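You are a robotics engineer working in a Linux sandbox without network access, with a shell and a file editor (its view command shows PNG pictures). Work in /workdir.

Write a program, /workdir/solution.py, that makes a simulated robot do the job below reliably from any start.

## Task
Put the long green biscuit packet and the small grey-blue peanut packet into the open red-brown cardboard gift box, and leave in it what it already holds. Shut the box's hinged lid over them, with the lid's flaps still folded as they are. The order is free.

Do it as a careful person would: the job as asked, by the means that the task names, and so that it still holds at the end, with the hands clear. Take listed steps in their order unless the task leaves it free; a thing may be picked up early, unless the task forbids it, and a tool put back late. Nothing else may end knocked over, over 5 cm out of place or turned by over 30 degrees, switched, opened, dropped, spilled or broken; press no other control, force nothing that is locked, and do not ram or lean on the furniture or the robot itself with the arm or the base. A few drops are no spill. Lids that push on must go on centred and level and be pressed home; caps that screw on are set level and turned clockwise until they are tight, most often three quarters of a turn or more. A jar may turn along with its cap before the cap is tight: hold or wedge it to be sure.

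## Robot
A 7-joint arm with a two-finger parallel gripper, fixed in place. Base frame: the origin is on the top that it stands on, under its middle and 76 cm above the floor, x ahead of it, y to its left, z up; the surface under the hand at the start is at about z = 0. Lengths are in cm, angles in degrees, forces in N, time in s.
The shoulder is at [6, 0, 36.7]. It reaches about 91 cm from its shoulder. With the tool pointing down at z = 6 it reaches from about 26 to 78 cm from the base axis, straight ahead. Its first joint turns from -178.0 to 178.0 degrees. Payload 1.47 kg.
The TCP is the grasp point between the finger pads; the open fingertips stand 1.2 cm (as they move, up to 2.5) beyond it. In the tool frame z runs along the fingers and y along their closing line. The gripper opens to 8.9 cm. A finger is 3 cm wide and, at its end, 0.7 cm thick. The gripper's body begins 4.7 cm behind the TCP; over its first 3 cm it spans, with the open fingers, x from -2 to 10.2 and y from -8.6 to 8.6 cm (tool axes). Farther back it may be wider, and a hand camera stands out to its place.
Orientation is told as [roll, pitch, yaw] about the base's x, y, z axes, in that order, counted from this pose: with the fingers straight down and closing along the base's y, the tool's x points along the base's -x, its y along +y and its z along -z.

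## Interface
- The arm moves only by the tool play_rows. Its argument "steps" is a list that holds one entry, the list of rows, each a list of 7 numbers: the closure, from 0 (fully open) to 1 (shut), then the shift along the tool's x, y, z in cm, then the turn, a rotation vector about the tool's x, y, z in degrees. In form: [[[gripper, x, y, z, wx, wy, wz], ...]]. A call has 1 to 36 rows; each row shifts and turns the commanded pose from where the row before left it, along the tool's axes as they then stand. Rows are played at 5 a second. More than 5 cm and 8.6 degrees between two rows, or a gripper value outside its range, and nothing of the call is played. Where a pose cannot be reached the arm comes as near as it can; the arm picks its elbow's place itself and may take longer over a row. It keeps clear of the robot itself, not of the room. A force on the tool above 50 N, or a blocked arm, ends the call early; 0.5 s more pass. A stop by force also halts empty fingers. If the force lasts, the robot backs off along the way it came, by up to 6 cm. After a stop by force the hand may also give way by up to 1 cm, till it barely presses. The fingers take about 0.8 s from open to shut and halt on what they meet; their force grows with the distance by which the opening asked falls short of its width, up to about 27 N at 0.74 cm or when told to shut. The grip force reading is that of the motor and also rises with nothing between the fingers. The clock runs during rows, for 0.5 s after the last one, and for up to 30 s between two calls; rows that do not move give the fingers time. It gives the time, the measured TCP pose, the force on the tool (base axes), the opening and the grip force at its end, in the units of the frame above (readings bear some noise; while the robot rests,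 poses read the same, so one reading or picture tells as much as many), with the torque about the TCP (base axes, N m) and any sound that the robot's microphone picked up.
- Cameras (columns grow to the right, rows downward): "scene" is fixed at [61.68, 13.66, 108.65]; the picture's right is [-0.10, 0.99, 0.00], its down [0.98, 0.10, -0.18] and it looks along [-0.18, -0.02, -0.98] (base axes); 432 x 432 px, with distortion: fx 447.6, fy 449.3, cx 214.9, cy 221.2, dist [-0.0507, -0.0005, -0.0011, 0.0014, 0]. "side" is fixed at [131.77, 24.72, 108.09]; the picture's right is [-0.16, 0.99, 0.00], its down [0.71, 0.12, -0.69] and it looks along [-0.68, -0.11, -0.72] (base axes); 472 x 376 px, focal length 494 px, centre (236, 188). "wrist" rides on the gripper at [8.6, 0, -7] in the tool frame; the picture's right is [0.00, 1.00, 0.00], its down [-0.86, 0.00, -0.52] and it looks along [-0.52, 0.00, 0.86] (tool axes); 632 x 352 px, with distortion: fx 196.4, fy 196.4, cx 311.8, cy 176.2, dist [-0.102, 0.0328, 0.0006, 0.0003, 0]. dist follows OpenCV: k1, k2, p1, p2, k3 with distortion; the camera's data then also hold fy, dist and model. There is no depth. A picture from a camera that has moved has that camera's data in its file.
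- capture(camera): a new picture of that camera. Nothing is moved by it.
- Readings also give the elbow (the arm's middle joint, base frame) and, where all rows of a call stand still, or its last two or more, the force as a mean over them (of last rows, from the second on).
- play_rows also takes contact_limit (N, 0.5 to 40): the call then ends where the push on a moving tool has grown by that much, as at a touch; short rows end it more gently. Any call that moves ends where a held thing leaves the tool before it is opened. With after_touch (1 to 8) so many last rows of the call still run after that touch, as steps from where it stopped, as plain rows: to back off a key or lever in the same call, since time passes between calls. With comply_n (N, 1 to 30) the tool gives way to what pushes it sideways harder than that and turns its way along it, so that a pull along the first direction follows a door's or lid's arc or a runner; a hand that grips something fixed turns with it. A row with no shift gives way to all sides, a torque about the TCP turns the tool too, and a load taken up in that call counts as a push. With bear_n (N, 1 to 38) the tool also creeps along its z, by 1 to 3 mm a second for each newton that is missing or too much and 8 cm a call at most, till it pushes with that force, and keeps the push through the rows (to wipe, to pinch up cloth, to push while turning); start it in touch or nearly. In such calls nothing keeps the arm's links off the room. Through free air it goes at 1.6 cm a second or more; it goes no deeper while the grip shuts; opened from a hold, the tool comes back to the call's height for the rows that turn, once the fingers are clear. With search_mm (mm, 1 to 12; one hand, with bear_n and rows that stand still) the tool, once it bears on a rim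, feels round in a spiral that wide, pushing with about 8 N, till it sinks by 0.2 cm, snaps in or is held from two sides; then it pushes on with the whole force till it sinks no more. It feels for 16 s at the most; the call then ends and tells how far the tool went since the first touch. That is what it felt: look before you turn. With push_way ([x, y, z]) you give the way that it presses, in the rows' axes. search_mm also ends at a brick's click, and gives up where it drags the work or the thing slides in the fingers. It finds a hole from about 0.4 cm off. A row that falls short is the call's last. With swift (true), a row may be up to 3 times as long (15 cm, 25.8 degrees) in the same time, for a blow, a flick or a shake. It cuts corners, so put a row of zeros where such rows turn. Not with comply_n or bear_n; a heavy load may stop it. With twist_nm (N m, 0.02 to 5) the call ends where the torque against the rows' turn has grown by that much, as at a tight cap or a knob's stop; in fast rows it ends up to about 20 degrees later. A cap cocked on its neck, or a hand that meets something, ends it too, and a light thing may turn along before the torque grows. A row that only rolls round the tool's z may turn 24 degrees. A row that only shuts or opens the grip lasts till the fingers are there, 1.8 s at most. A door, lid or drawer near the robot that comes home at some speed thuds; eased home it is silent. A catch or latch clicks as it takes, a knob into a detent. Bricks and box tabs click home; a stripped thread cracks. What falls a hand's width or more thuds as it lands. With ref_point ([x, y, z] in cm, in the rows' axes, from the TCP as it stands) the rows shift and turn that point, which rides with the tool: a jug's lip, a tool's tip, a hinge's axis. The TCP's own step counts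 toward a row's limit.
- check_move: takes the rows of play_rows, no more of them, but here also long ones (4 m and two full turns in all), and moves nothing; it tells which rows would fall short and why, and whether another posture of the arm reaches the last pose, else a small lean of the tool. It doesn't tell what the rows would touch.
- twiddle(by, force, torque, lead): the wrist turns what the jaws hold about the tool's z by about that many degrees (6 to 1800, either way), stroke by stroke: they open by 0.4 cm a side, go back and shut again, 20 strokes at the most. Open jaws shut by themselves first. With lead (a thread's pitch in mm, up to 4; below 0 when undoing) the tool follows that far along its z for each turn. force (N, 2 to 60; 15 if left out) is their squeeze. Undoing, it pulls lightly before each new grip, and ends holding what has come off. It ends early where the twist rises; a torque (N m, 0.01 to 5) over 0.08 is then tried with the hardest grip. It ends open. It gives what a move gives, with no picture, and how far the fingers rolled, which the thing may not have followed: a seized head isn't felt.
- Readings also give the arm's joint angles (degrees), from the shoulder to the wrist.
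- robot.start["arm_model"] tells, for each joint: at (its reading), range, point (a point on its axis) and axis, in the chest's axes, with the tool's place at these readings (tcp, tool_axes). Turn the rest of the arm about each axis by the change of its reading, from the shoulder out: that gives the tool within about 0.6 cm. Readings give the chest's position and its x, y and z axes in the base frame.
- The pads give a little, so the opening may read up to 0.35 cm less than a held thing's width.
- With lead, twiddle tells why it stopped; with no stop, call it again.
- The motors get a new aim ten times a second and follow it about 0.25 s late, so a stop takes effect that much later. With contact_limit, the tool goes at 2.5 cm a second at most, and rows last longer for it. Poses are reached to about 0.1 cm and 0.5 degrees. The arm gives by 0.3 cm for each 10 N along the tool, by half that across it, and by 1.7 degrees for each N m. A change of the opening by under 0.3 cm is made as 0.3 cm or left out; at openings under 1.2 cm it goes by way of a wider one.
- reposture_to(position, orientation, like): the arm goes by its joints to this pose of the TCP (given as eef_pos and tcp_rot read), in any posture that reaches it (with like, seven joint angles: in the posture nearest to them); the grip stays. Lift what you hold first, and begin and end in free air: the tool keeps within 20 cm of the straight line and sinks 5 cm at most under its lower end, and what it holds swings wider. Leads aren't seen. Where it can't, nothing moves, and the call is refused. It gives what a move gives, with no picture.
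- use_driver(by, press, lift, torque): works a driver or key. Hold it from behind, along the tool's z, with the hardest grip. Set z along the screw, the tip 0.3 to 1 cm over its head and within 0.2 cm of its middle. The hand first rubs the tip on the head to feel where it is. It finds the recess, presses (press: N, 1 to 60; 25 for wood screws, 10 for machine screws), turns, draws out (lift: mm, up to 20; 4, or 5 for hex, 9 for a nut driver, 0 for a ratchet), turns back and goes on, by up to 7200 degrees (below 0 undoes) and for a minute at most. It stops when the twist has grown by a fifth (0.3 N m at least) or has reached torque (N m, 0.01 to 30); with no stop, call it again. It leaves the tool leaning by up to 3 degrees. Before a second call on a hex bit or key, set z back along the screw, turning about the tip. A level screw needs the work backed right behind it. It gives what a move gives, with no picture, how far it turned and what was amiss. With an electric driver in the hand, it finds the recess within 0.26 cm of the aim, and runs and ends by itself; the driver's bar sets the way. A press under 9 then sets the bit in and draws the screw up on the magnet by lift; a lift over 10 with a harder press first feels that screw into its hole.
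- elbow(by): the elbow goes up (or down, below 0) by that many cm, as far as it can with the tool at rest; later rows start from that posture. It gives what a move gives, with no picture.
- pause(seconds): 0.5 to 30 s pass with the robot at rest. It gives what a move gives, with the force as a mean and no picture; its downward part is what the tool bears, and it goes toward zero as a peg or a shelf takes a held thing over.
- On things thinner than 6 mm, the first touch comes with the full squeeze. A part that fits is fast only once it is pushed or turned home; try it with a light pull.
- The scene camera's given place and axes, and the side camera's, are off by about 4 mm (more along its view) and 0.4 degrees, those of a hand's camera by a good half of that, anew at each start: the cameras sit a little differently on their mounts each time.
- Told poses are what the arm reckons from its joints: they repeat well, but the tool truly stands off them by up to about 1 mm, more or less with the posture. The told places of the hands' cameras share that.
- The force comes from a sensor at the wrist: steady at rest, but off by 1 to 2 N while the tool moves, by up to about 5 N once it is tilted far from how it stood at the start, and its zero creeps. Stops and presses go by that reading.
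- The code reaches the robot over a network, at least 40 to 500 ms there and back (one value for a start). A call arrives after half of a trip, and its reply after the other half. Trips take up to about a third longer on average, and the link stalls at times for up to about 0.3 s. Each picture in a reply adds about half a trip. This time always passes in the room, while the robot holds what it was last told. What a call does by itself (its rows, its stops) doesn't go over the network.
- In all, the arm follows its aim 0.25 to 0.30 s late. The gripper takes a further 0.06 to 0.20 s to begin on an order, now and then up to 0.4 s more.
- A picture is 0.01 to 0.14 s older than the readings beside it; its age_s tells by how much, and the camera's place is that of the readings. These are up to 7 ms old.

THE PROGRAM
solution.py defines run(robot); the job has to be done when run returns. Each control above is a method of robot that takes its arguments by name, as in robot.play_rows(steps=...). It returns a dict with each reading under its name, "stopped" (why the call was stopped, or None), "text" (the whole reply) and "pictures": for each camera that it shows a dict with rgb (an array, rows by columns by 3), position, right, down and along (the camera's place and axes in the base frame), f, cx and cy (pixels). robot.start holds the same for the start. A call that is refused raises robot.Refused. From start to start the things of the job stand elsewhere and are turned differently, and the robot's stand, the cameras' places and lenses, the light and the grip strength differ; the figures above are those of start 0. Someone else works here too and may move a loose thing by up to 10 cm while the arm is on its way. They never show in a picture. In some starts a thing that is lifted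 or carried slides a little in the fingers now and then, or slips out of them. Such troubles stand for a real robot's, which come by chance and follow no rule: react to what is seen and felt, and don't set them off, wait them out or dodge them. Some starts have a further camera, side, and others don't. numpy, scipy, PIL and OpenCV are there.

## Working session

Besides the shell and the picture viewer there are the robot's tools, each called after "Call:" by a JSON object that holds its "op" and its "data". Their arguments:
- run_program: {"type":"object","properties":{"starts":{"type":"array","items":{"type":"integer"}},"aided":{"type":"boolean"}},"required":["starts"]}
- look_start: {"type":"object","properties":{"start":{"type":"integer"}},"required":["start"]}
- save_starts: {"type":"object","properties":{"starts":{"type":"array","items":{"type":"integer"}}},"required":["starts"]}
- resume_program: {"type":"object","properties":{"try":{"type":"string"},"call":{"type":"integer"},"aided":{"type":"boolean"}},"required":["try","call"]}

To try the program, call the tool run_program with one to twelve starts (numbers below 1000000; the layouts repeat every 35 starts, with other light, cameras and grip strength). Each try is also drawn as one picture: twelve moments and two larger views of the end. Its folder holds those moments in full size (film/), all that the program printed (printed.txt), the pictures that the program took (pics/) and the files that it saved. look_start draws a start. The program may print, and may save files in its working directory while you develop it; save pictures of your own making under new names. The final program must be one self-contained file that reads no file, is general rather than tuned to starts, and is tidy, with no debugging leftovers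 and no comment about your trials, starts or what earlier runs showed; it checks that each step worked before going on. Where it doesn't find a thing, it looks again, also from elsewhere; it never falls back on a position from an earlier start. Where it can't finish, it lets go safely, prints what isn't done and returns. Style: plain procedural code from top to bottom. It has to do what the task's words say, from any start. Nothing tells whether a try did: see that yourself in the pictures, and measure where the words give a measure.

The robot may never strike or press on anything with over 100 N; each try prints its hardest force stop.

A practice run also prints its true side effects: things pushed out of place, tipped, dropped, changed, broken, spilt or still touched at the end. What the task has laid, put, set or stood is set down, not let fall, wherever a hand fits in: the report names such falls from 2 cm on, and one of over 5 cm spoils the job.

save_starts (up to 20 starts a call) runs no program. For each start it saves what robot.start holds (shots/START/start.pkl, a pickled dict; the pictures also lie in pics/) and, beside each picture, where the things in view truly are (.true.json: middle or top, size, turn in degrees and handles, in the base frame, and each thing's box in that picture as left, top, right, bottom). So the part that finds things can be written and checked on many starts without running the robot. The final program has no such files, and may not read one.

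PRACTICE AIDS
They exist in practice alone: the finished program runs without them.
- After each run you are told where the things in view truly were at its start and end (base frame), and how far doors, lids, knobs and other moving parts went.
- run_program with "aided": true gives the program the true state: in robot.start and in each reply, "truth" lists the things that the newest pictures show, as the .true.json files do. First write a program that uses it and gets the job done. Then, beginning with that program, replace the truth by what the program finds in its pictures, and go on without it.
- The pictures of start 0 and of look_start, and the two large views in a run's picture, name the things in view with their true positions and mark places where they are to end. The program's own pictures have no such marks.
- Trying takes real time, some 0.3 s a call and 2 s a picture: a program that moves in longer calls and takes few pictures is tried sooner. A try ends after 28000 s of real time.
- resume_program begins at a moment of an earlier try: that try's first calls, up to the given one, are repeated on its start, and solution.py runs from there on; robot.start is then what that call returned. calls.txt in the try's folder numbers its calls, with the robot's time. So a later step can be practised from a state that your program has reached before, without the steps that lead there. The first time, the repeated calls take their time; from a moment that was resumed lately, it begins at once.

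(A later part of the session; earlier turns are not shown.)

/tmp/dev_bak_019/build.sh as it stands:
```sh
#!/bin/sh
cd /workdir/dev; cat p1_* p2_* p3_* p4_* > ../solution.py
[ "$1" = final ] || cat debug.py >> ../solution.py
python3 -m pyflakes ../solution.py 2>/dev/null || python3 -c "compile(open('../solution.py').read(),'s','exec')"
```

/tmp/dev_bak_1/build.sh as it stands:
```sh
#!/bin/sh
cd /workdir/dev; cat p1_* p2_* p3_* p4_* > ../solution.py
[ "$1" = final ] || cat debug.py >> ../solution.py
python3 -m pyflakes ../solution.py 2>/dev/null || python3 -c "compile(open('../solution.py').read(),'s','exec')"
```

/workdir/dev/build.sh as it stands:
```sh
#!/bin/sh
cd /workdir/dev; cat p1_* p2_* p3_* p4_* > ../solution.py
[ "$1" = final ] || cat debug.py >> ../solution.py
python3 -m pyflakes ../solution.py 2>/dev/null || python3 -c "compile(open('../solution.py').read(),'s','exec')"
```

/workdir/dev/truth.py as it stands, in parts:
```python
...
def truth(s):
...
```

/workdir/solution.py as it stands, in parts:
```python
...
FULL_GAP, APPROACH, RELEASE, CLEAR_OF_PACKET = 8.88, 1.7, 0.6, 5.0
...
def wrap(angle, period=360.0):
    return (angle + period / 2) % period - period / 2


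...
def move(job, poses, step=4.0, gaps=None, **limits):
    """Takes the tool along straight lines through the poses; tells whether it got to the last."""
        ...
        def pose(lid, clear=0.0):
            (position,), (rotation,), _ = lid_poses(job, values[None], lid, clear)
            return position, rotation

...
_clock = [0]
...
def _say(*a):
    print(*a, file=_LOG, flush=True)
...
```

```bash
cd /workdir/dev; python3 - <<'EOF'
from lib import *
print({s:truth(s)[0][:2].round().tolist() for s in range(35)})
EOF
cat > trouble.py <<'EOF'


# ---- dev only: simulated troubles, chosen by the layout
_BOXES = __BOXES__
_PLAN = __PLAN__
_state = dict(what=None, done=False)
def _scenario(job, kind, name=None):
    if _state["what"] is None:
        s = min(_BOXES, key=lambda s: np.linalg.norm(wrap(job["box"][:3] - _BOXES[s]) * [1, 1, .2])); _state["what"] = _PLAN.get(s, ("none", None, 0)); print("SCENARIO", _state["what"])
    k, n, arg = _state["what"]
    if k == kind and not _state["done"] and (n is None or n == _state.get("name", "")[:1]):
        _state["done"] = True; print("TROUBLE", kind, _clock[0]); _say("TROUBLE", kind); return arg
    return None
def _loosen(job, gap, rows=1):
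    c0, c1 = 1 - gap / FULL_GAP, 1 - job["gap"] / FULL_GAP
    job["robot"].play_rows(steps=[[[c0] + [0.] * 6] * rows + [[c1] + [0.] * 6] * 2])
_pack = pack
def pack(job, name, earlier):
    _state["name"] = name
    return _pack(job, name, earlier)
_carry = carry_to
def carry_to(job, pose, then):
    a = _scenario(job, "drop")
    if a is not None:
        if a < 1: move(job, [(job["pose"][0] + a * (pose[0] - job["pose"][0]), job["pose"][1])])
        else: _carry(job, pose, then)
        _loosen(job, 8.0, 3)
    a = _scenario(job, "slide")
    if a is not None: _loosen(job, a)
    a = _scenario(job, "box carry")
    if a is not None: job["box"] = job["box"] + a
    return _carry(job, pose, then)
_plan_transfer = plan_transfer
def plan_transfer(job, name, packet):
    a = _scenario(job, "packet")
    if a is not None: packet += a
    a = _scenario(job, "box")
    if a is not None: job["box"] = job["box"] + a
    return _plan_transfer(job, name, packet)
_shut = shut_lid
def shut_lid(job):
    a = _scenario(job, "box lid")
    if a is not None: job["box"] = job["box"] + a
    return _shut(job)
EOF
cat > mktrouble.py <<'EOF'
from lib import *
s=open('trouble.py').read().replace('__BOXES__',str({s:truth(s)[0][:3].round(1).tolist() for s in range(35)})).replace('__PLAN__',sys.argv[1])
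open('../solution.py','a').write(s)
EOF
./build.sh; python3 mktrouble.py "{0:('drop','b',.4),1:('drop','b',1),2:('drop','p',1),5:('drop','p',.5),6:('slide','b',5.0),8:('slide','p',5.8),10:('box','b',[4,-3,12,0]),11:('box','p',[-7,6,0,0]),12:('packet','p',[3,4,20,0]),13:('box lid',None,[2,2,0,0])}"; tail -c 300 ../solution.py
```

```text
{0: [37.0, 21.0], 1: [73.0, -16.0], 2: [43.0, 17.0], 3: [38.0, -71.0], 4: [70.0, 42.0], 5: [44.0, 9.0], 6: [59.0, 32.0], 7: [47.0, 31.0], 8: [44.0, -11.0], 9: [46.0, -13.0], 10: [66.0, -20.0], 11: [40.0, 9.0], 12: [33.0, 17.0], 13: [45.0, 22.0], 14: [59.0, 30.0], 15: [43.0, 15.0], 16: [65.0, 33.0], 17: [48.0, 22.0], 18: [53.0, 34.0], 19: [32.0, -63.0], 20: [9.0, -41.0], 21: [59.0, 36.0], 22: [51.0, 32.0], 23: [81.0, -19.0], 24: [47.0, 30.0], 25: [46.0, 18.0], 26: [85.0, -17.0], 27: [53.0, 20.0], 28: [69.0, -18.0], 29: [38.0, 13.0], 30: [27.0, -54.0], 31: [47.0, 23.0], 32: [53.0, -16.0], 33: [44.0, 18.0], 34: [49.0, 26.0]}
   if a is not None: packet += a
    a = _scenario(job, "box")
    if a is not None: job["box"] = job["box"] + a
    return _plan_transfer(job, name, packet)
_shut = shut_lid
def shut_lid(job):
    a = _scenario(job, "box lid")
    if a is not None: job["box"] = job["box"] + a
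    return _shut(job)
```

Call:
{"op": "run_program", "data": {"starts": [175,176,177,180,181,183,185,186,187,188,204], "aided": true}}

```text
start 175: the program ran to its end; ended at 350 s after 142 calls; force stops 0; side effects: none; picture: runs/022_start175/film.png
truly, at the start (base frame, cm): biscuit packet middle [39.6, 3.0, 1.0], turned -84.0 degrees; gift box middle [37.4, 21.3, 3.2], turned 35.0 degrees; peanut packet middle [76.1, -1.6, 1.0], turned -102.0 degrees; box lid middle [32.4, 27.7, 13.0], turned to -10.0 degrees (shut 90.0, open -90.0); box tuck flap middle [32.5, 27.6, 19.7], turned to 102.0 degrees (shut 90.0, open 0.0); box left lid wing middle [26.5, 21.0, 13.0], turned to 88.0 degrees (shut 90.0, open 0.0); box right lid wing middle [40.7, 31.1, 13.0], turned to 88.0 degrees (shut 90.0, open 0.0); wafer bar middle [32.0, 17.4, 2.5], turned 35.0 degrees; handful of shredded paper middle [33.8, 18.8, 0.9], turned 35.0 degrees
truly, at the end (base frame, cm): biscuit packet middle [40.1, 22.8, 1.0]; gift box middle [37.3, 21.4, 3.2], turned 35.0 degrees; peanut packet middle [39.3, 21.4, 2.6]; box lid middle [36.9, 21.2, 6.4], turned to 90.0 degrees (shut 90.0, open -90.0); box tuck flap middle [40.7, 15.9, 5.1], turned to 102.0 degrees (shut 90.0, open 0.0); box right lid wing middle [43.9, 26.5, 4.4], turned to 88.0 degrees (shut 90.0, open 0.0); box left lid wing middle [29.6, 16.6, 4.4], turned to 88.0 degrees (shut 90.0, open 0.0); wafer bar middle [31.8, 17.5, 2.5], turned 35.0 degrees; handful of shredded paper middle [33.7, 18.9, 0.9], turned 35.0 degrees; lower blank right front tab middle [37.7, 35.4, 0.1], turned to -0.0 degrees (shut 90.0, open 0.0); upper blank right front tab middle [39.1, 35.9, 0.2], turned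 to -0.0 degrees (shut 90.0, open 0.0); upper blank front wall middle [27.4, 35.4, 0.2], turned to 0.0 degrees (shut 90.0, open 0.0); lower blank front wall middle [26.0, 35.2, 0.1], turned to 0.0 degrees (shut 90.0, open 0.0); gift with a red bow middle [69.3, 31.0, 10.0], turned 1.0 degrees; piece of tape middle [52.8, 45.9, 7.6], turned -8.0 degrees; lower blank right wall middle [37.5, 45.6, 0.1], turned to 0.0 degrees (shut 90.0, open 0.0)
truly, parts that move: box lid turns from 90 (shut) to -90 (open) degrees: -10 at the start, -10.1 to 90 on the way, 90 at the end; box tuck flap turns from 90 (shut) to 0 (open) degrees: 102 at the start, 102 to 102 on the way, 102 at the end; box left lid wing turns from 90 (shut) to 0 (open) degrees: 88 at the start, 88 to 88 on the way, 88 at the end; box right lid wing turns from 90 (shut) to 0 (open) degrees: 88 at the start, 88 to 88 on the way, 88 at the end; lower blank right front tab turns from 90 (shut) to 0 (open) degrees: -0 at the start, -0 to -0 on the way, -0 at the end; upper blank right front tab turns from 90 (shut) to 0 (open) degrees: -0 at the start, -0 to -0 on the way, -0 at the end; upper blank front wall turns from 90 (shut) to 0 (open) degrees: 0 at the start, 0 to 0 on the way, 0 at the end; lower blank front wall turns from 90 (shut) to 0 (open) degrees: 0 at the start, 0 to 0 on the way, 0 at the end
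SCENARIO ('drop', 'b', 0.4)
TROUBLE drop 64.5
not held 116.8
drag biscuit packet 197.3 True
Done: both packets are in the box and its lid is shut.
cpu 130

start 176: the program ran to its end; ended at 482 s after 154 calls; force stops 0; side effects: biscuits was dropped, not set down; biscuit packet was let fall 25 cm into its place; picture: runs/022_start176/film.png
truly, at the start (base frame, cm): biscuit packet middle [81.1, 5.4, 1.0], turned -150.0 degrees; gift box middle [72.8, -16.0, 3.2], turned 138.0 degrees; peanut packet middle [25.9, 6.2, 1.0], turned -21.0 degrees; box lid middle [67.7, -22.3, 13.0], turned to -10.0 degrees (shut 90.0, open -90.0)
truly, at the end (base frame, cm): biscuit packet middle [68.9, -14.6, 1.0]; gift box middle [71.9, -17.1, 3.2], turned 137.0 degrees; peanut packet middle [70.9, -17.8, 2.5]; box lid middle [71.0, -18.7, 10.7], turned to 50.0 degrees (shut 90.0, open -90.0); box tuck flap middle [74.9, -14.5, 13.9], turned to 110.0 degrees (shut 90.0, open 0.0); box left lid wing middle [78.0, -23.9, 9.0], turned to 88.0 degrees (shut 90.0, open 0.0); box right lid wing middle [65.0, -11.8, 9.0], turned to 75.5 degrees (shut 90.0, open 0.0); wafer bar middle [75.6, -22.5, 2.4], turned 140.0 degrees; handful of shredded paper middle [74.9, -19.8, 0.9]; upper blank front wall middle [72.6, -35.4, 0.2], turned to 0.0 degrees (shut 90.0, open 0.0); lower blank front wall middle [74.0, -35.2, 0.1], turned to 0.0 degrees (shut 90.0, open 0.0); lower blank right front tab middle [62.3, -35.4, 0.1], turned to -0.0 degrees (shut 90.0, open 0.0); upper blank right front tab middle [60.9, -35.9, 0.2], turned to -0.0 degrees (shut 90.0, open 0.0); upper blank left front tab middle [84.2, -34.2, 0.2], turned to 0.0 degrees (shut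 90.0, open 0.0); lower blank left front tab middle [85.7, -34.4, 0.1], turned to 0.0 degrees (shut 90.0, open 0.0); flat box blank middle [73.3, -45.3, 0.2], turned -176.0 degrees
truly, parts that move: box lid turns from 90 (shut) to -90 (open) degrees: -10 at the start, -11.6 to 51.7 on the way, 50 at the end; box tuck flap turns from 90 (shut) to 0 (open) degrees: 102 at the start, 59.6 to 110 on the way, 110 at the end; box left lid wing turns from 90 (shut) to 0 (open) degrees: 88 at the start, 88 to 88 on the way, 88 at the end; box right lid wing turns from 90 (shut) to 0 (open) degrees: 88 at the start, 75.4 to 88 on the way, 75.5 at the end; upper blank front wall turns from 90 (shut) to 0 (open) degrees: 0 at the start, 0 to 0 on the way, 0 at the end; lower blank front wall turns from 90 (shut) to 0 (open) degrees: 0 at the start, 0 to 0 on the way, 0 at the end; lower blank right front tab turns from 90 (shut) to 0 (open) degrees: -0 at the start, -0 to -0 on the way, -0 at the end; upper blank right front tab turns from 90 (shut) to 0 (open) degrees: -0 at the start, -0 to -0 on the way, -0 at the end
SCENARIO ('drop', 'b', 1)
TROUBLE drop 61.9
not held 79.3
failed move 132.6 stopped in row 7: the force on the tool changed by as much as was aske
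failed move 171.6 None
failed move 172.8 stopped in row 3: the force on the tool changed by as much as was aske
failed move 211.0 None
failed move 212.2 stopped in row 2: the force on the tool changed by as much as was aske
failed move 247.0 None
failed move 248.2 stopped in row 3: the force on the tool changed by as much as was aske
failed move 283.0 None
failed move 285.3 None
MOVED wafer bar [77.2, -20.1, 2.4] [76.7, -21.1, 2.4] 288.5
failed move 320.0 None
failed move 321.2 stopped in row 2: the force on the tool changed by as much as was aske
failed move 359.0 None
failed move 360.2 stopped in row 3: the force on the tool changed by as much as was aske
MOVED gift box [72.1, -16.4, 3.2] [71.7, -17.4, 3.2] 364.2
MOVED wafer bar [76.7, -21.0, 2.4] [75.4, -22.7, 2.4] 364.2
box again 410.9
reposture refused 429.1 [80.14 -9.82 28.  ]
reposture refused 429.1 [47.64 -5.52 28.  ]
Done: both packets are in the box and its lid is shut.
cpu 256

start 177: the program ran to its end; ended at 365 s after 156 calls; force stops 0; side effects: peanuts was dropped, not set down; peanut packet was let fall 23 cm into its place; picture: runs/022_start177/film.png
truly, at the start (base frame, cm): biscuit packet middle [37.4, 48.0, 1.0], turned 161.0 degrees; gift box middle [42.8, 17.5, 3.2], turned 158.0 degrees; peanut packet middle [21.1, 27.9, 1.0], turned 167.0 degrees; box lid middle [40.1, 9.8, 13.0], turned to -10.0 degrees (shut 90.0, open -90.0); box right lid wing middle [32.9, 15.1, 13.0], turned to 88.0 degrees (shut 90.0, open 0.0)
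truly, at the end (base frame, cm): biscuit packet middle [39.6, 18.5, 0.9]; gift box middle [42.8, 17.5, 3.2], turned 158.0 degrees; peanut packet middle [40.7, 19.0, 2.7]; box lid middle [43.2, 17.3, 6.4], turned to 90.0 degrees (shut 90.0, open -90.0); box tuck flap middle [45.7, 23.3, 5.1], turned to 102.1 degrees (shut 90.0, open 0.0); box right lid wing middle [35.0, 20.2, 4.4], turned to 88.0 degrees (shut 90.0, open 0.0); box left lid wing middle [51.1, 13.6, 4.4], turned to 87.9 degrees (shut 90.0, open 0.0); wafer bar middle [49.1, 14.8, 2.5], turned 158.0 degrees; handful of shredded paper middle [47.1, 15.5, 0.9], turned 160.0 degrees; lower blank right front tab middle [54.9, 4.9, 0.1], turned to -0.0 degrees (shut 90.0, open 0.0); upper blank right front tab middle [54.3, 3.5, 0.2], turned to -0.0 degrees (shut 90.0, open 0.0); upper blank front wall middle [62.2, 12.2, 0.2], turned to 0.0 degrees (shut 90.0, open 0.0); lower blank front wall middle [63.0, 13.3, 0.1], turned to 0.0 degrees (shut 90.0, open 0.0); gift with a red bow middle [29.5, -14.4, 10.0], turned -134.0 degrees; lower blank right wall middle [62.3, -2.2, 0.1], turned to 0.0 degrees (shut 90.0, open 0.0); upper blank right wall middle [61.9, -3.4, 0.2], turned to 0.0 degrees (shut 90.0, open 0.0)
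truly, parts that move: box lid turns from 90 (shut) to -90 (open) degrees: -10 at the start, -10.1 to 90 on the way, 90 at the end; box right lid wing turns from 90 (shut) to 0 (open) degrees: 88 at the start, 88 to 88 on the way, 88 at the end; box tuck flap turns from 90 (shut) to 0 (open) degrees: 102 at the start, 102 to 102.1 on the way, 102.1 at the end; box left lid wing turns from 90 (shut) to 0 (open) degrees: 88 at the start, 87.9 to 88 on the way, 87.9 at the end; lower blank right front tab turns from 90 (shut) to 0 (open) degrees: -0 at the start, -0 to -0 on the way, -0 at the end; upper blank right front tab turns from 90 (shut) to 0 (open) degrees: -0 at the start, -0 to -0 on the way, -0 at the end; upper blank front wall turns from 90 (shut) to 0 (open) degrees: 0 at the start, 0 to 0 on the way, 0 at the end; lower blank front wall turns from 90 (shut) to 0 (open) degrees: 0 at the start, 0 to 0 on the way, 0 at the end
SCENARIO ('drop', 'p', 1)
TROUBLE drop 125.0
not held 152.9
not held 228.9
not held 266.0
Done: both packets are in the box and its lid is shut.
cpu 134

start 180: the program ran to its end; ended at 233 s after 112 calls; force stops 0; side effects: none; picture: runs/022_start180/film.png
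truly, at the start (base frame, cm): biscuit packet middle [41.3, 48.9, 1.0], turned 53.0 degrees; gift box middle [43.4, 8.5, 3.2], turned -173.0 degrees; peanut packet middle [27.9, 24.3, 1.0], turned -10.0 degrees; box lid middle [44.8, 0.5, 13.0], turned to -10.0 degrees (shut 90.0, open -90.0); box tuck flap middle [44.8, 0.7, 19.7], turned to 102.0 degrees (shut 90.0, open 0.0); box left lid wing middle [53.2, 3.7, 13.0], turned to 88.0 degrees (shut 90.0, open 0.0); box right lid wing middle [35.9, 1.5, 13.0], turned to 88.0 degrees (shut 90.0, open 0.0); wafer bar middle [50.0, 9.4, 2.5], turned -173.0 degrees; handful of shredded paper middle [47.7, 9.1, 0.9], turned -173.0 degrees; lower blank right front tab middle [58.4, 8.4, 0.1], turned to -0.0 degrees (shut 90.0, open 0.0); upper blank front wall middle [65.7, 15.7, 0.2], turned to 0.0 degrees (shut 90.0, open 0.0); upper blank right front tab middle [57.9, 7.0, 0.2], turned to -0.0 degrees (shut 90.0, open 0.0); lower blank front wall middle [66.6, 16.9, 0.1], turned to 0.0 degrees (shut 90.0, open 0.0); upper blank left front tab middle [73.2, 24.8, 0.2], turned to 0.0 degrees (shut 90.0, open 0.0); lower blank left front tab middle [74.3, 25.7, 0.1], turned to 0.0 degrees (shut 90.0, open 0.0); flat box blank middle [73.3, 9.2, 0.2], turned -131.0 degrees
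truly, at the end (base frame, cm): biscuit packet middle [40.0, 7.8, 1.0]; gift box middle [43.4, 8.5, 3.2], turned -173.0 degrees; peanut packet middle [40.1, 8.1, 2.8]; box lid middle [43.8, 8.5, 6.4], turned to 90.0 degrees (shut 90.0, open -90.0); box tuck flap middle [43.0, 15.0, 5.1], turned to 102.0 degrees (shut 90.0, open 0.0); box right lid wing middle [35.2, 7.0, 4.4], turned to 88.0 degrees (shut 90.0, open 0.0); box left lid wing middle [52.5, 9.2, 4.4], turned to 88.0 degrees (shut 90.0, open 0.0); gift with a red bow middle [33.0, -10.8, 10.0], turned -134.0 degrees; wafer bar middle [50.0, 9.4, 2.5], turned -173.0 degrees; handful of shredded paper middle [47.7, 9.1, 0.9], turned -173.0 degrees; maroon gift middle [33.2, -10.7, 3.2], turned -135.0 degrees; upper blank right front tab middle [57.9, 7.0, 0.2], turned to -0.0 degrees (shut 90.0, open 0.0); lower blank right front tab middle [58.4, 8.4, 0.1], turned to -0.0 degrees (shut 90.0, open 0.0); tape roll middle [60.9, -17.1, 7.8], turned to -0.0 degrees (shut 0.0, open 360.0); tape dispenser middle [58.6, -14.1, 4.5], turned -142.0 degrees; gift with a pink bow middle [46.5, -24.6, 10.0], turned -136.0 degrees
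truly, parts that move: box lid turns from 90 (shut) to -90 (open) degrees: -10 at the start, -10 to 90 on the way, 90 at the end; box tuck flap turns from 90 (shut) to 0 (open) degrees: 102 at the start, 102 to 102 on the way, 102 at the end; box left lid wing turns from 90 (shut) to 0 (open) degrees: 88 at the start, 88 to 88 on the way, 88 at the end; box right lid wing turns from 90 (shut) to 0 (open) degrees: 88 at the start, 88 to 88 on the way, 88 at the end; lower blank right front tab turns from 90 (shut) to 0 (open) degrees: -0 at the start, -0 to -0 on the way, -0 at the end; upper blank front wall turns from 90 (shut) to 0 (open) degrees: 0 at the start, 0 to 0 on the way, 0 at the end; upper blank right front tab turns from 90 (shut) to 0 (open) degrees: -0 at the start, -0 to -0 on the way, -0 at the end; lower blank front wall turns from 90 (shut) to 0 (open) degrees: 0 at the start, 0 to 0 on the way, 0 at the end
SCENARIO ('drop', 'p', 0.5)
TROUBLE drop 122.2
not held 135.8
Done: both packets are in the box and its lid is shut.
cpu 76

start 181: the program ran to its end; ended at 285 s after 128 calls; force stops 0; side effects: none; picture: runs/022_start181/film.png
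truly, at the start (base frame, cm): biscuit packet middle [52.8, 53.3, 1.0], turned -77.0 degrees; gift box middle [59.2, 32.1, 3.2], turned 47.0 degrees; peanut packet middle [28.9, 34.2, 1.0], turned 117.0 degrees; box lid middle [52.9, 37.2, 13.0], turned to -10.0 degrees (shut 90.0, open -90.0); box tuck flap middle [53.0, 37.1, 19.7], turned to 102.0 degrees (shut 90.0, open 0.0); box left lid wing middle [48.6, 29.5, 13.0], turned to 88.0 degrees (shut 90.0, open 0.0)
truly, at the end (base frame, cm): biscuit packet middle [62.1, 34.2, 1.0]; gift box middle [59.2, 32.1, 3.2], turned 47.0 degrees; peanut packet middle [60.5, 33.3, 2.6]; box lid middle [58.8, 31.8, 6.4], turned to 90.0 degrees (shut 90.0, open -90.0); box tuck flap middle [63.7, 27.4, 5.1], turned to 102.0 degrees (shut 90.0, open 0.0); box left lid wing middle [52.7, 25.7, 4.4], turned to 88.0 degrees (shut 90.0, open 0.0); box right lid wing middle [64.4, 38.5, 4.4], turned to 88.0 degrees (shut 90.0, open 0.0); wafer bar middle [54.6, 27.1, 2.5], turned 47.0 degrees; handful of shredded paper middle [56.2, 28.8, 0.9], turned 47.0 degrees; upper blank left front tab middle [69.6, 21.2, 0.2], turned to 0.0 degrees (shut 90.0, open 0.0); lower blank left front tab middle [70.7, 22.1, 0.1], turned to 0.0 degrees (shut 90.0, open 0.0); lower blank front wall middle [63.0, 13.3, 0.1], turned to 0.0 degrees (shut 90.0, open 0.0); upper blank front wall middle [62.2, 12.2, 0.2], turned to 0.0 degrees (shut 90.0, open 0.0); upper blank left wall middle [77.5, 14.7, 0.2], turned to 0.0 degrees (shut 90.0, open 0.0); flat box blank middle [69.7, 5.7, 0.2], turned -131.0 degrees; lower blank right front tab middle [54.9, 4.9, 0.1], turned to -0.0 degrees (shut 90.0, open 0.0)
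truly, parts that move: box lid turns from 90 (shut) to -90 (open) degrees: -10 at the start, -10 to 90 on the way, 90 at the end; box tuck flap turns from 90 (shut) to 0 (open) degrees: 102 at the start, 102 to 102 on the way, 102 at the end; box left lid wing turns from 90 (shut) to 0 (open) degrees: 88 at the start, 88 to 88 on the way, 88 at the end; box right lid wing turns from 90 (shut) to 0 (open) degrees: 88 at the start, 88 to 88 on the way, 88 at the end; upper blank left front tab turns from 90 (shut) to 0 (open) degrees: 0 at the start, 0 to 0 on the way, 0 at the end; lower blank left front tab turns from 90 (shut) to 0 (open) degrees: 0 at the start, 0 to 0 on the way, 0 at the end; lower blank front wall turns from 90 (shut) to 0 (open) degrees: 0 at the start, 0 to 0 on the way, 0 at the end; upper blank front wall turns from 90 (shut) to 0 (open) degrees: 0 at the start, 0 to 0 on the way, 0 at the end
SCENARIO ('slide', 'b', 5.0)
TROUBLE slide 66.0
not held 116.9
Done: both packets are in the box and its lid is shut.
cpu 106

start 183: the program ran to its end; ended at 251 s after 116 calls; force stops 0; side effects: none; picture: runs/022_start183/film.png
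truly, at the start (base frame, cm): biscuit packet middle [68.2, -9.4, 1.0], turned -72.0 degrees; gift box middle [44.7, -11.5, 3.2], turned -44.0 degrees; peanut packet middle [24.1, 5.7, 1.0], turned 103.0 degrees; box lid middle [50.0, -5.4, 13.0], turned to -10.0 degrees (shut 90.0, open -90.0); box left lid wing middle [42.3, -0.8, 13.0], turned to 88.0 degrees (shut 90.0, open 0.0); box tuck flap middle [49.9, -5.5, 19.7], turned to 102.0 degrees (shut 90.0, open 0.0); wafer bar middle [39.8, -6.9, 2.5], turned -44.0 degrees; box right lid wing middle [54.9, -12.9, 13.0], turned to 88.0 degrees (shut 90.0, open 0.0); handful of shredded paper middle [41.5, -8.5, 0.9], turned -44.0 degrees
truly, at the end (base frame, cm): biscuit packet middle [47.1, -13.8, 1.0]; gift box middle [44.7, -11.5, 3.2], turned -44.0 degrees; peanut packet middle [45.1, -13.9, 2.7]; box lid middle [44.5, -11.2, 6.4], turned to 90.0 degrees (shut 90.0, open -90.0); box tuck flap middle [39.9, -15.9, 5.1], turned to 102.0 degrees (shut 90.0, open 0.0); box right lid wing middle [51.0, -16.9, 4.4], turned to 88.0 degrees (shut 90.0, open 0.0); box left lid wing middle [38.4, -4.9, 4.4], turned to 88.0 degrees (shut 90.0, open 0.0); wafer bar middle [39.8, -6.9, 2.5], turned -44.0 degrees; handful of shredded paper middle [41.5, -8.5, 0.9], turned -44.0 degrees; lower blank right front tab middle [42.3, -35.4, 0.1], turned to -0.0 degrees (shut 90.0, open 0.0); upper blank right front tab middle [40.9, -36.0, 0.2], turned to -0.0 degrees (shut 90.0, open 0.0); upper blank front wall middle [52.6, -35.4, 0.2], turned to 0.0 degrees (shut 90.0, open 0.0); lower blank front wall middle [54.0, -35.2, 0.1], turned to 0.0 degrees (shut 90.0, open 0.0); gift with a red bow middle [10.7, -31.0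, 10.0], turned -179.0 degrees; upper blank left front tab middle [64.2, -34.3, 0.2], turned to 0.0 degrees (shut 90.0, open 0.0); lower blank right wall middle [42.5, -45.6, 0.1], turned to 0.0 degrees (shut 90.0, open 0.0)
truly, parts that move: box lid turns from 90 (shut) to -90 (open) degrees: -10 at the start, -10 to 90 on the way, 90 at the end; box left lid wing turns from 90 (shut) to 0 (open) degrees: 88 at the start, 88 to 88 on the way, 88 at the end; box tuck flap turns from 90 (shut) to 0 (open) degrees: 102 at the start, 102 to 102 on the way, 102 at the end; box right lid wing turns from 90 (shut) to 0 (open) degrees: 88 at the start, 88 to 88 on the way, 88 at the end; lower blank right front tab turns from 90 (shut) to 0 (open) degrees: -0 at the start, -0 to -0 on the way, -0 at the end; upper blank right front tab turns from 90 (shut) to 0 (open) degrees: -0 at the start, -0 to -0 on the way, -0 at the end; upper blank front wall turns from 90 (shut) to 0 (open) degrees: 0 at the start, 0 to 0 on the way, 0 at the end; lower blank front wall turns from 90 (shut) to 0 (open) degrees: 0 at the start, 0 to 0 on the way, 0 at the end
SCENARIO ('slide', 'p', 5.8)
TROUBLE slide 125.8
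not held 137.6
failed move 146.9 stopped in row 12: the force on the tool changed by as much as was ask
Done: both packets are in the box and its lid is shut.
cpu 76

start 185: the program ran to its end; ended at 212 s after 89 calls; force stops 0; side effects: none; picture: runs/022_start185/film.png
truly, at the start (base frame, cm): biscuit packet middle [79.0, 7.4, 1.0], turned 6.0 degrees; gift box middle [66.0, -20.8, 3.2], turned -73.0 degrees; peanut packet middle [30.5, 4.4, 1.0], turned -71.0 degrees; box lid middle [73.6, -18.1, 13.0], turned to -10.0 degrees (shut 90.0, open -90.0); gift with a red bow middle [30.7, -31.0, 10.0], turned -179.0 degrees; maroon gift middle [30.9, -31.1, 3.2], turned 179.0 degrees; box tuck flap middle [73.5, -18.1, 19.7], turned to 102.0 degrees (shut 90.0, open 0.0); gift with a pink bow middle [30.5, -50.3, 10.0], turned 179.0 degrees; box left lid wing middle [69.2, -10.4, 13.0], turned to 88.0 degrees (shut 90.0, open 0.0); box right lid wing middle [74.2, -27.0, 13.0], turned to 88.0 degrees (shut 90.0, open 0.0); wafer bar middle [64.1, -14.4, 2.5], turned -73.0 degrees
truly, at the end (base frame, cm): biscuit packet middle [66.9, -24.3, 1.0]; gift box middle [66.0, -20.8, 3.2], turned -73.0 degrees; peanut packet middle [65.2, -23.2, 2.7]; box lid middle [66.0, -20.4, 6.4], turned to 90.0 degrees (shut 90.0, open -90.0); box tuck flap middle [59.7, -22.3, 5.1], turned to 102.0 degrees (shut 90.0, open 0.0); box left lid wing middle [63.9, -12.0, 4.4], turned to 88.0 degrees (shut 90.0, open 0.0); box right lid wing middle [68.8, -28.6, 4.4], turned to 88.0 degrees (shut 90.0, open 0.0); wafer bar middle [64.1, -14.4, 2.5], turned -73.0 degrees; handful of shredded paper middle [64.7, -16.6, 0.9], turned -73.0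 degrees; upper blank front wall middle [72.6, -35.4, 0.2], turned to 0.0 degrees (shut 90.0, open 0.0); lower blank front wall middle [74.0, -35.2, 0.1], turned to 0.0 degrees (shut 90.0, open 0.0); lower blank right front tab middle [62.3, -35.4, 0.1], turned to -0.0 degrees (shut 90.0, open 0.0); upper blank right front tab middle [60.9, -36.0, 0.2], turned to -0.0 degrees (shut 90.0, open 0.0); upper blank left front tab middle [84.2, -34.3, 0.2], turned to 0.0 degrees (shut 90.0, open 0.0); lower blank left front tab middle [85.7, -34.4, 0.1], turned to 0.0 degrees (shut 90.0, open 0.0); flat box blank middle [73.3, -45.3, 0.2], turned -176.0 degrees
truly, parts that move: box lid turns from 90 (shut) to -90 (open) degrees: -10 at the start, -10 to 90 on the way, 90 at the end; box tuck flap turns from 90 (shut) to 0 (open) degrees: 102 at the start, 102 to 102 on the way, 102 at the end; box left lid wing turns from 90 (shut) to 0 (open) degrees: 88 at the start, 88 to 88 on the way, 88 at the end; box right lid wing turns from 90 (shut) to 0 (open) degrees: 88 at the start, 88 to 88 on the way, 88 at the end; lower blank right front tab turns from 90 (shut) to 0 (open) degrees: -0 at the start, -0 to -0 on the way, -0 at the end; upper blank right front tab turns from 90 (shut) to 0 (open) degrees: -0 at the start, -0 to -0 on the way, -0 at the end; upper blank front wall turns from 90 (shut) to 0 (open) degrees: 0 at the start, 0 to 0 on the way, 0 at the end; lower blank front wall turns from 90 (shut) to 0 (open) degrees: 0 at the start, 0 to 0 on the way, 0 at the end
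SCENARIO ('box', 'b', [4, -3, 12, 0])
TROUBLE box 30.5
box again 74.5
Done: both packets are in the box and its lid is shut.
cpu 72

start 186: the program ran to its end; ended at 231 s after 113 calls; force stops 0; side effects: none; picture: runs/022_start186/film.png
truly, at the start (base frame, cm): biscuit packet middle [41.8, 45.6, 1.0], turned 142.0 degrees; gift box middle [39.9, 9.2, 3.2], turned -42.0 degrees; peanut packet middle [20.3, 26.0, 1.0], turned -29.0 degrees; box lid middle [45.0, 15.5, 13.0], turned to -10.0 degrees (shut 90.0, open -90.0); box tuck flap middle [44.9, 15.4, 19.7], turned to 102.0 degrees (shut 90.0, open 0.0); box left lid wing middle [37.2, 19.8, 13.0], turned to 88.0 degrees (shut 90.0, open 0.0); box right lid wing middle [50.1, 8.1, 13.0], turned to 88.0 degrees (shut 90.0, open 0.0); wafer bar middle [34.9, 13.7, 2.5], turned -42.0 degrees
truly, at the end (base frame, cm): biscuit packet middle [42.3, 7.1, 1.0]; gift box middle [39.9, 9.2, 3.2], turned -42.0 degrees; peanut packet middle [40.2, 7.0, 2.7]; box lid middle [39.7, 9.6, 6.4], turned to 90.0 degrees (shut 90.0, open -90.0); box tuck flap middle [35.3, 4.7, 5.1], turned to 102.0 degrees (shut 90.0, open 0.0); box right lid wing middle [46.3, 4.0, 4.4], turned to 88.0 degrees (shut 90.0, open 0.0); box left lid wing middle [33.5, 15.7, 4.4], turned to 88.0 degrees (shut 90.0, open 0.0); wafer bar middle [34.9, 13.7, 2.5], turned -42.0 degrees; handful of shredded paper middle [36.6, 12.2, 0.9], turned -42.0 degrees; gift with a red bow middle [29.5, -14.3, 10.0], turned -134.0 degrees; upper blank right front tab middle [54.3, 3.5, 0.2], turned to -0.0 degrees (shut 90.0, open 0.0); maroon gift middle [29.7, -14.3, 3.2], turned -135.0 degrees; lower blank right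 front tab middle [54.9, 4.9, 0.1], turned to -0.0 degrees (shut 90.0, open 0.0); upper blank front wall middle [62.2, 12.2, 0.2], turned to 0.0 degrees (shut 90.0, open 0.0); tape dispenser middle [55.1, -17.6, 4.5], turned -142.0 degrees; upper blank right wall middle [61.9, -3.3, 0.2], turned to 0.0 degrees (shut 90.0, open 0.0)
truly, parts that move: box lid turns from 90 (shut) to -90 (open) degrees: -10 at the start, -10 to 90 on the way, 90 at the end; box tuck flap turns from 90 (shut) to 0 (open) degrees: 102 at the start, 102 to 102 on the way, 102 at the end; box left lid wing turns from 90 (shut) to 0 (open) degrees: 88 at the start, 88 to 88 on the way, 88 at the end; box right lid wing turns from 90 (shut) to 0 (open) degrees: 88 at the start, 88 to 88 on the way, 88 at the end; upper blank right front tab turns from 90 (shut) to 0 (open) degrees: -0 at the start, -0 to -0 on the way, -0 at the end; lower blank right front tab turns from 90 (shut) to 0 (open) degrees: -0 at the start, -0 to -0 on the way, -0 at the end; upper blank right wall turns from 90 (shut) to 0 (open) degrees: 0 at the start, 0 to 0 on the way, 0 at the end; lower blank right wall turns from 90 (shut) to 0 (open) degrees: 0 at the start, 0 to 0 on the way, 0 at the end
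SCENARIO ('box', 'p', [-7, 6, 0, 0])
TROUBLE box 91.8
failed move 116.0 stopped in row 11: the force on the tool changed by as much as was ask
drag peanut packet 122.2 True
box again 136.3
Done: both packets are in the box and its lid is shut.
cpu 90

start 187: the program ran to its end; ended at 211 s after 92 calls; force stops 0; side effects: none; picture: runs/022_start187/film.png
truly, at the start (base frame, cm): biscuit packet middle [42.8, 47.3, 1.0], turned -171.0 degrees; gift box middle [33.1, 17.2, 3.2], turned -140.0 degrees; peanut packet middle [26.4, 39.5, 1.0], turned -104.0 degrees; box lid middle [38.6, 11.2, 13.0], turned to -10.0 degrees (shut 90.0, open -90.0); box tuck flap middle [38.5, 11.3, 19.7], turned to 102.0 degrees (shut 90.0, open 0.0); gift with a red bow middle [36.6, -7.3, 10.0], turned -134.0 degrees; gift with a pink bow middle [50.1, -21.1, 10.0], turned -136.0 degrees; box right lid wing middle [30.6, 7.3, 13.0], turned to 88.0 degrees (shut 90.0, open 0.0); box left lid wing middle [44.0, 18.4, 13.0], turned to 88.0 degrees (shut 90.0, open 0.0); maroon gift middle [36.8, -7.2, 3.2], turned -135.0 degrees; tape roll middle [64.5, -13.5, 7.8], turned to -0.0 degrees (shut 0.0, open 360.0); gift with a pink knot middle [50.1, -20.8, 3.2], turned -134.0 degrees; tape dispenser middle [62.2, -10.5, 4.5], turned -142.0 degrees; upper blank right front tab middle [61.4, 10.6, 0.2], turned to -0.0 degrees (shut 90.0, open 0.0); lower blank right front tab middle [62.0, 12.0, 0.1], turned to -0.0 degrees (shut 90.0, open 0.0); upper blank right wall middle [69.0, 3.7, 0.2], turned to 0.0 degrees (shut 90.0, open 0.0)
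truly, at the end (base frame, cm): biscuit packet middle [30.5, 14.8, 1.0]; gift box middle [33.1, 17.2, 3.2], turned -140.0 degrees; peanut packet middle [31.2, 16.1, 2.8]; box lid middle [33.5, 17.4, 6.4], turned to 90.0 degrees (shut 90.0, open -90.0); box tuck flap middle [29.3, 22.5, 5.1], turned to 102.0 degrees (shut 90.0, open 0.0); box left lid wing middle [40.4, 22.7, 4.4], turned to 88.0 degrees (shut 90.0, open 0.0); box right lid wing middle [27.1, 11.6, 4.4], turned to 88.0 degrees (shut 90.0, open 0.0); wafer bar middle [38.3, 21.5, 2.5], turned -140.0 degrees; handful of shredded paper middle [36.5, 20.0, 0.9], turned -140.0 degrees; gift with a red bow middle [36.6, -7.3, 10.0], turned -134.0 degrees; maroon gift middle [36.8, -7.2, 3.2], turned -135.0 degrees; upper blank right front tab middle [61.4, 10.6, 0.2], turned to -0.0 degrees (shut 90.0, open 0.0); lower blank right front tab middle [62.0, 12.0, 0.1], turned to -0.0 degrees (shut 90.0, open 0.0)
truly, parts that move: box lid turns from 90 (shut) to -90 (open) degrees: -10 at the start, -10 to 90 on the way, 90 at the end; box tuck flap turns from 90 (shut) to 0 (open) degrees: 102 at the start, 102 to 102 on the way, 102 at the end; box right lid wing turns from 90 (shut) to 0 (open) degrees: 88 at the start, 88 to 88 on the way, 88 at the end; box left lid wing turns from 90 (shut) to 0 (open) degrees: 88 at the start, 88 to 88 on the way, 88 at the end; tape roll turns from 0 (shut) to 360 (open) degrees: -0 at the start, -0 to -0 on the way, -0 at the end; upper blank right front tab turns from 90 (shut) to 0 (open) degrees: -0 at the start, -0 to -0 on the way, -0 at the end; lower blank right front tab turns from 90 (shut) to 0 (open) degrees: -0 at the start, -0 to -0 on the way, -0 at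 the end; upper blank right wall turns from 90 (shut) to 0 (open) degrees: 0 at the start, 0 to 0 on the way, 0 at the end
SCENARIO ('packet', 'p', [3, 4, 20, 0])
TROUBLE packet 110.2
Done: both packets are in the box and its lid is shut.
cpu 69

start 188: the program ran to its end; ended at 193 s after 93 calls; force stops 0; side effects: none; picture: runs/022_start188/film.png
truly, at the start (base frame, cm): biscuit packet middle [57.2, 43.2, 1.0], turned 7.0 degrees; gift box middle [45.3, 21.7, 3.2], turned -73.0 degrees; peanut packet middle [26.0, 33.1, 1.0], turned -134.0 degrees; box lid middle [52.9, 24.6, 13.0], turned to -10.0 degrees (shut 90.0, open -90.0); box left lid wing middle [48.3, 32.2, 13.0], turned to 88.0 degrees (shut 90.0, open 0.0); box tuck flap middle [52.8, 24.5, 19.7], turned to 102.0 degrees (shut 90.0, open 0.0); wafer bar middle [43.3, 28.2, 2.5], turned -73.0 degrees
truly, at the end (base frame, cm): biscuit packet middle [46.6, 18.4, 1.0]; gift box middle [45.3, 21.7, 3.2], turned -73.0 degrees; peanut packet middle [45.3, 19.6, 2.7]; box lid middle [45.3, 22.2, 6.4], turned to 90.0 degrees (shut 90.0, open -90.0); box tuck flap middle [39.0, 20.2, 5.1], turned to 102.0 degrees (shut 90.0, open 0.0); box left lid wing middle [43.0, 30.6, 4.4], turned to 88.0 degrees (shut 90.0, open 0.0); box right lid wing middle [48.2, 14.0, 4.4], turned to 88.0 degrees (shut 90.0, open 0.0); wafer bar middle [43.3, 28.2, 2.5], turned -73.0 degrees; handful of shredded paper middle [44.0, 26.0, 0.9], turned -73.0 degrees; lower blank right front tab middle [54.9, 4.9, 0.1], turned to -0.0 degrees (shut 90.0, open 0.0); upper blank right front tab middle [54.3, 3.5, 0.2], turned to -0.0 degrees (shut 90.0, open 0.0); upper blank front wall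 middle [62.2, 12.2, 0.2], turned to 0.0 degrees (shut 90.0, open 0.0); lower blank front wall middle [63.0, 13.3, 0.1], turned to 0.0 degrees (shut 90.0, open 0.0); upper blank left front tab middle [69.6, 21.2, 0.2], turned to 0.0 degrees (shut 90.0, open 0.0); lower blank left front tab middle [70.7, 22.1, 0.1], turned to 0.0 degrees (shut 90.0, open 0.0); piece of tape middle [51.7, -13.2, 7.6], turned -142.0 degrees
truly, parts that move: box lid turns from 90 (shut) to -90 (open) degrees: -10 at the start, -10 to 90 on the way, 90 at the end; box left lid wing turns from 90 (shut) to 0 (open) degrees: 88 at the start, 88 to 88 on the way, 88 at the end; box tuck flap turns from 90 (shut) to 0 (open) degrees: 102 at the start, 102 to 102 on the way, 102 at the end; box right lid wing turns from 90 (shut) to 0 (open) degrees: 88 at the start, 88 to 88 on the way, 88 at the end; lower blank right front tab turns from 90 (shut) to 0 (open) degrees: -0 at the start, -0 to -0 on the way, -0 at the end; upper blank right front tab turns from 90 (shut) to 0 (open) degrees: -0 at the start, -0 to -0 on the way, -0 at the end; upper blank front wall turns from 90 (shut) to 0 (open) degrees: 0 at the start, 0 to 0 on the way, 0 at the end; lower blank front wall turns from 90 (shut) to 0 (open) degrees: 0 at the start, 0 to 0 on the way, 0 at the end
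SCENARIO ('box lid', None, [2, 2, 0, 0])
TROUBLE box lid 145.3
box again 150.6
Done: both packets are in the box and its lid is shut.
cpu 75

start 204: the program ran to its end; ended at 237 s after 94 calls; force stops 0; side effects: none; picture: runs/022_start204/film.png
truly, at the start (base frame, cm): biscuit packet middle [55.1, 41.7, 1.0], turned -86.0 degrees; gift box middle [37.5, 13.2, 3.2], turned 133.0 degrees; peanut packet middle [20.9, 6.6, 1.0], turned -154.0 degrees; box lid middle [31.8, 7.4, 13.0], turned to -10.0 degrees (shut 90.0, open -90.0); box tuck flap middle [31.9, 7.5, 19.7], turned to 102.0 degrees (shut 90.0, open 0.0); box left lid wing middle [39.2, 2.4, 13.0], turned to 88.0 degrees (shut 90.0, open 0.0); gift with a red bow middle [33.0, -10.8, 10.0], turned -134.0 degrees; gift with a pink bow middle [46.5, -24.6, 10.0], turned -136.0 degrees; piece of tape middle [55.2, -9.7, 7.6], turned -142.0 degrees; maroon gift middle [33.2, -10.7, 3.2], turned -135.0 degrees; box right lid wing middle [27.4, 15.2, 13.0], turned to 88.0 degrees (shut 90.0, open 0.0); gift with a pink knot middle [46.6, -24.4, 3.2], turned -134.0 degrees; tape roll middle [60.9, -17.1, 7.8], turned to -0.0 degrees (shut 0.0, open 360.0); tape dispenser middle [58.6, -14.1, 4.5], turned -142.0 degrees; wafer bar middle [42.0, 8.2, 2.5], turned 133.0 degrees
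truly, at the end (base frame, cm): biscuit packet middle [35.6, 15.6, 1.0]; gift box middle [37.5, 13.3, 3.2], turned 132.0 degrees; peanut packet middle [36.3, 15.4, 2.9]; box lid middle [37.7, 12.9, 6.4], turned to 90.0 degrees (shut 90.0, open -90.0); box tuck flap middle [42.6, 17.3, 5.1], turned to 102.0 degrees (shut 90.0, open 0.0); box left lid wing middle [43.3, 6.2, 4.4], turned to 88.0 degrees (shut 90.0, open 0.0); gift with a red bow middle [33.0, -10.8, 10.0], turned -134.0 degrees; maroon gift middle [33.2, -10.7, 3.2], turned -135.0 degrees; piece of tape middle [55.2, -9.7, 7.6], turned -142.0 degrees; upper blank right front tab middle [57.9, 7.0, 0.2], turned to -0.0 degrees (shut 90.0, open 0.0); lower blank right front tab middle [58.4, 8.4, 0.1], turned to -0.0 degrees (shut 90.0, open 0.0); upper blank front wall middle [65.7, 15.7, 0.2], turned to 0.0 degrees (shut 90.0, open 0.0); gift with a pink bow middle [46.5, -24.6, 10.0], turned -136.0 degrees; tape dispenser middle [58.6, -14.1, 4.5], turned -142.0 degrees; upper blank right wall middle [65.5, 0.2, 0.2], turned to 0.0 degrees (shut 90.0, open 0.0); lower blank front wall middle [66.6, 16.9, 0.1], turned to 0.0 degrees (shut 90.0, open 0.0)
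truly, parts that move: box lid turns from 90 (shut) to -90 (open) degrees: -10 at the start, -10 to 90 on the way, 90 at the end; box tuck flap turns from 90 (shut) to 0 (open) degrees: 102 at the start, 102 to 102 on the way, 102 at the end; box left lid wing turns from 90 (shut) to 0 (open) degrees: 88 at the start, 88 to 88 on the way, 88 at the end; box right lid wing turns from 90 (shut) to 0 (open) degrees: 88 at the start, 88 to 88 on the way, 88 at the end; tape roll turns from 0 (shut) to 360 (open) degrees: -0 at the start, -0 to -0 on the way, -0 at the end; upper blank right front tab turns from 90 (shut) to 0 (open) degrees: -0 at the start, -0 to -0 on the way, -0 at the end; lower blank right front tab turns from 90 (shut) to 0 (open) degrees: -0 at the start, -0 to -0 on the way, -0 at the end; upper blank front wall turns from 90 (shut) to 0 (open) degrees: 0 at the start, 0 to 0 on the way, 0 at the end
SCENARIO ('none', None, 0)
drag peanut packet 159.1 True
Done: both packets are in the box and its lid is shut.
cpu 99
```

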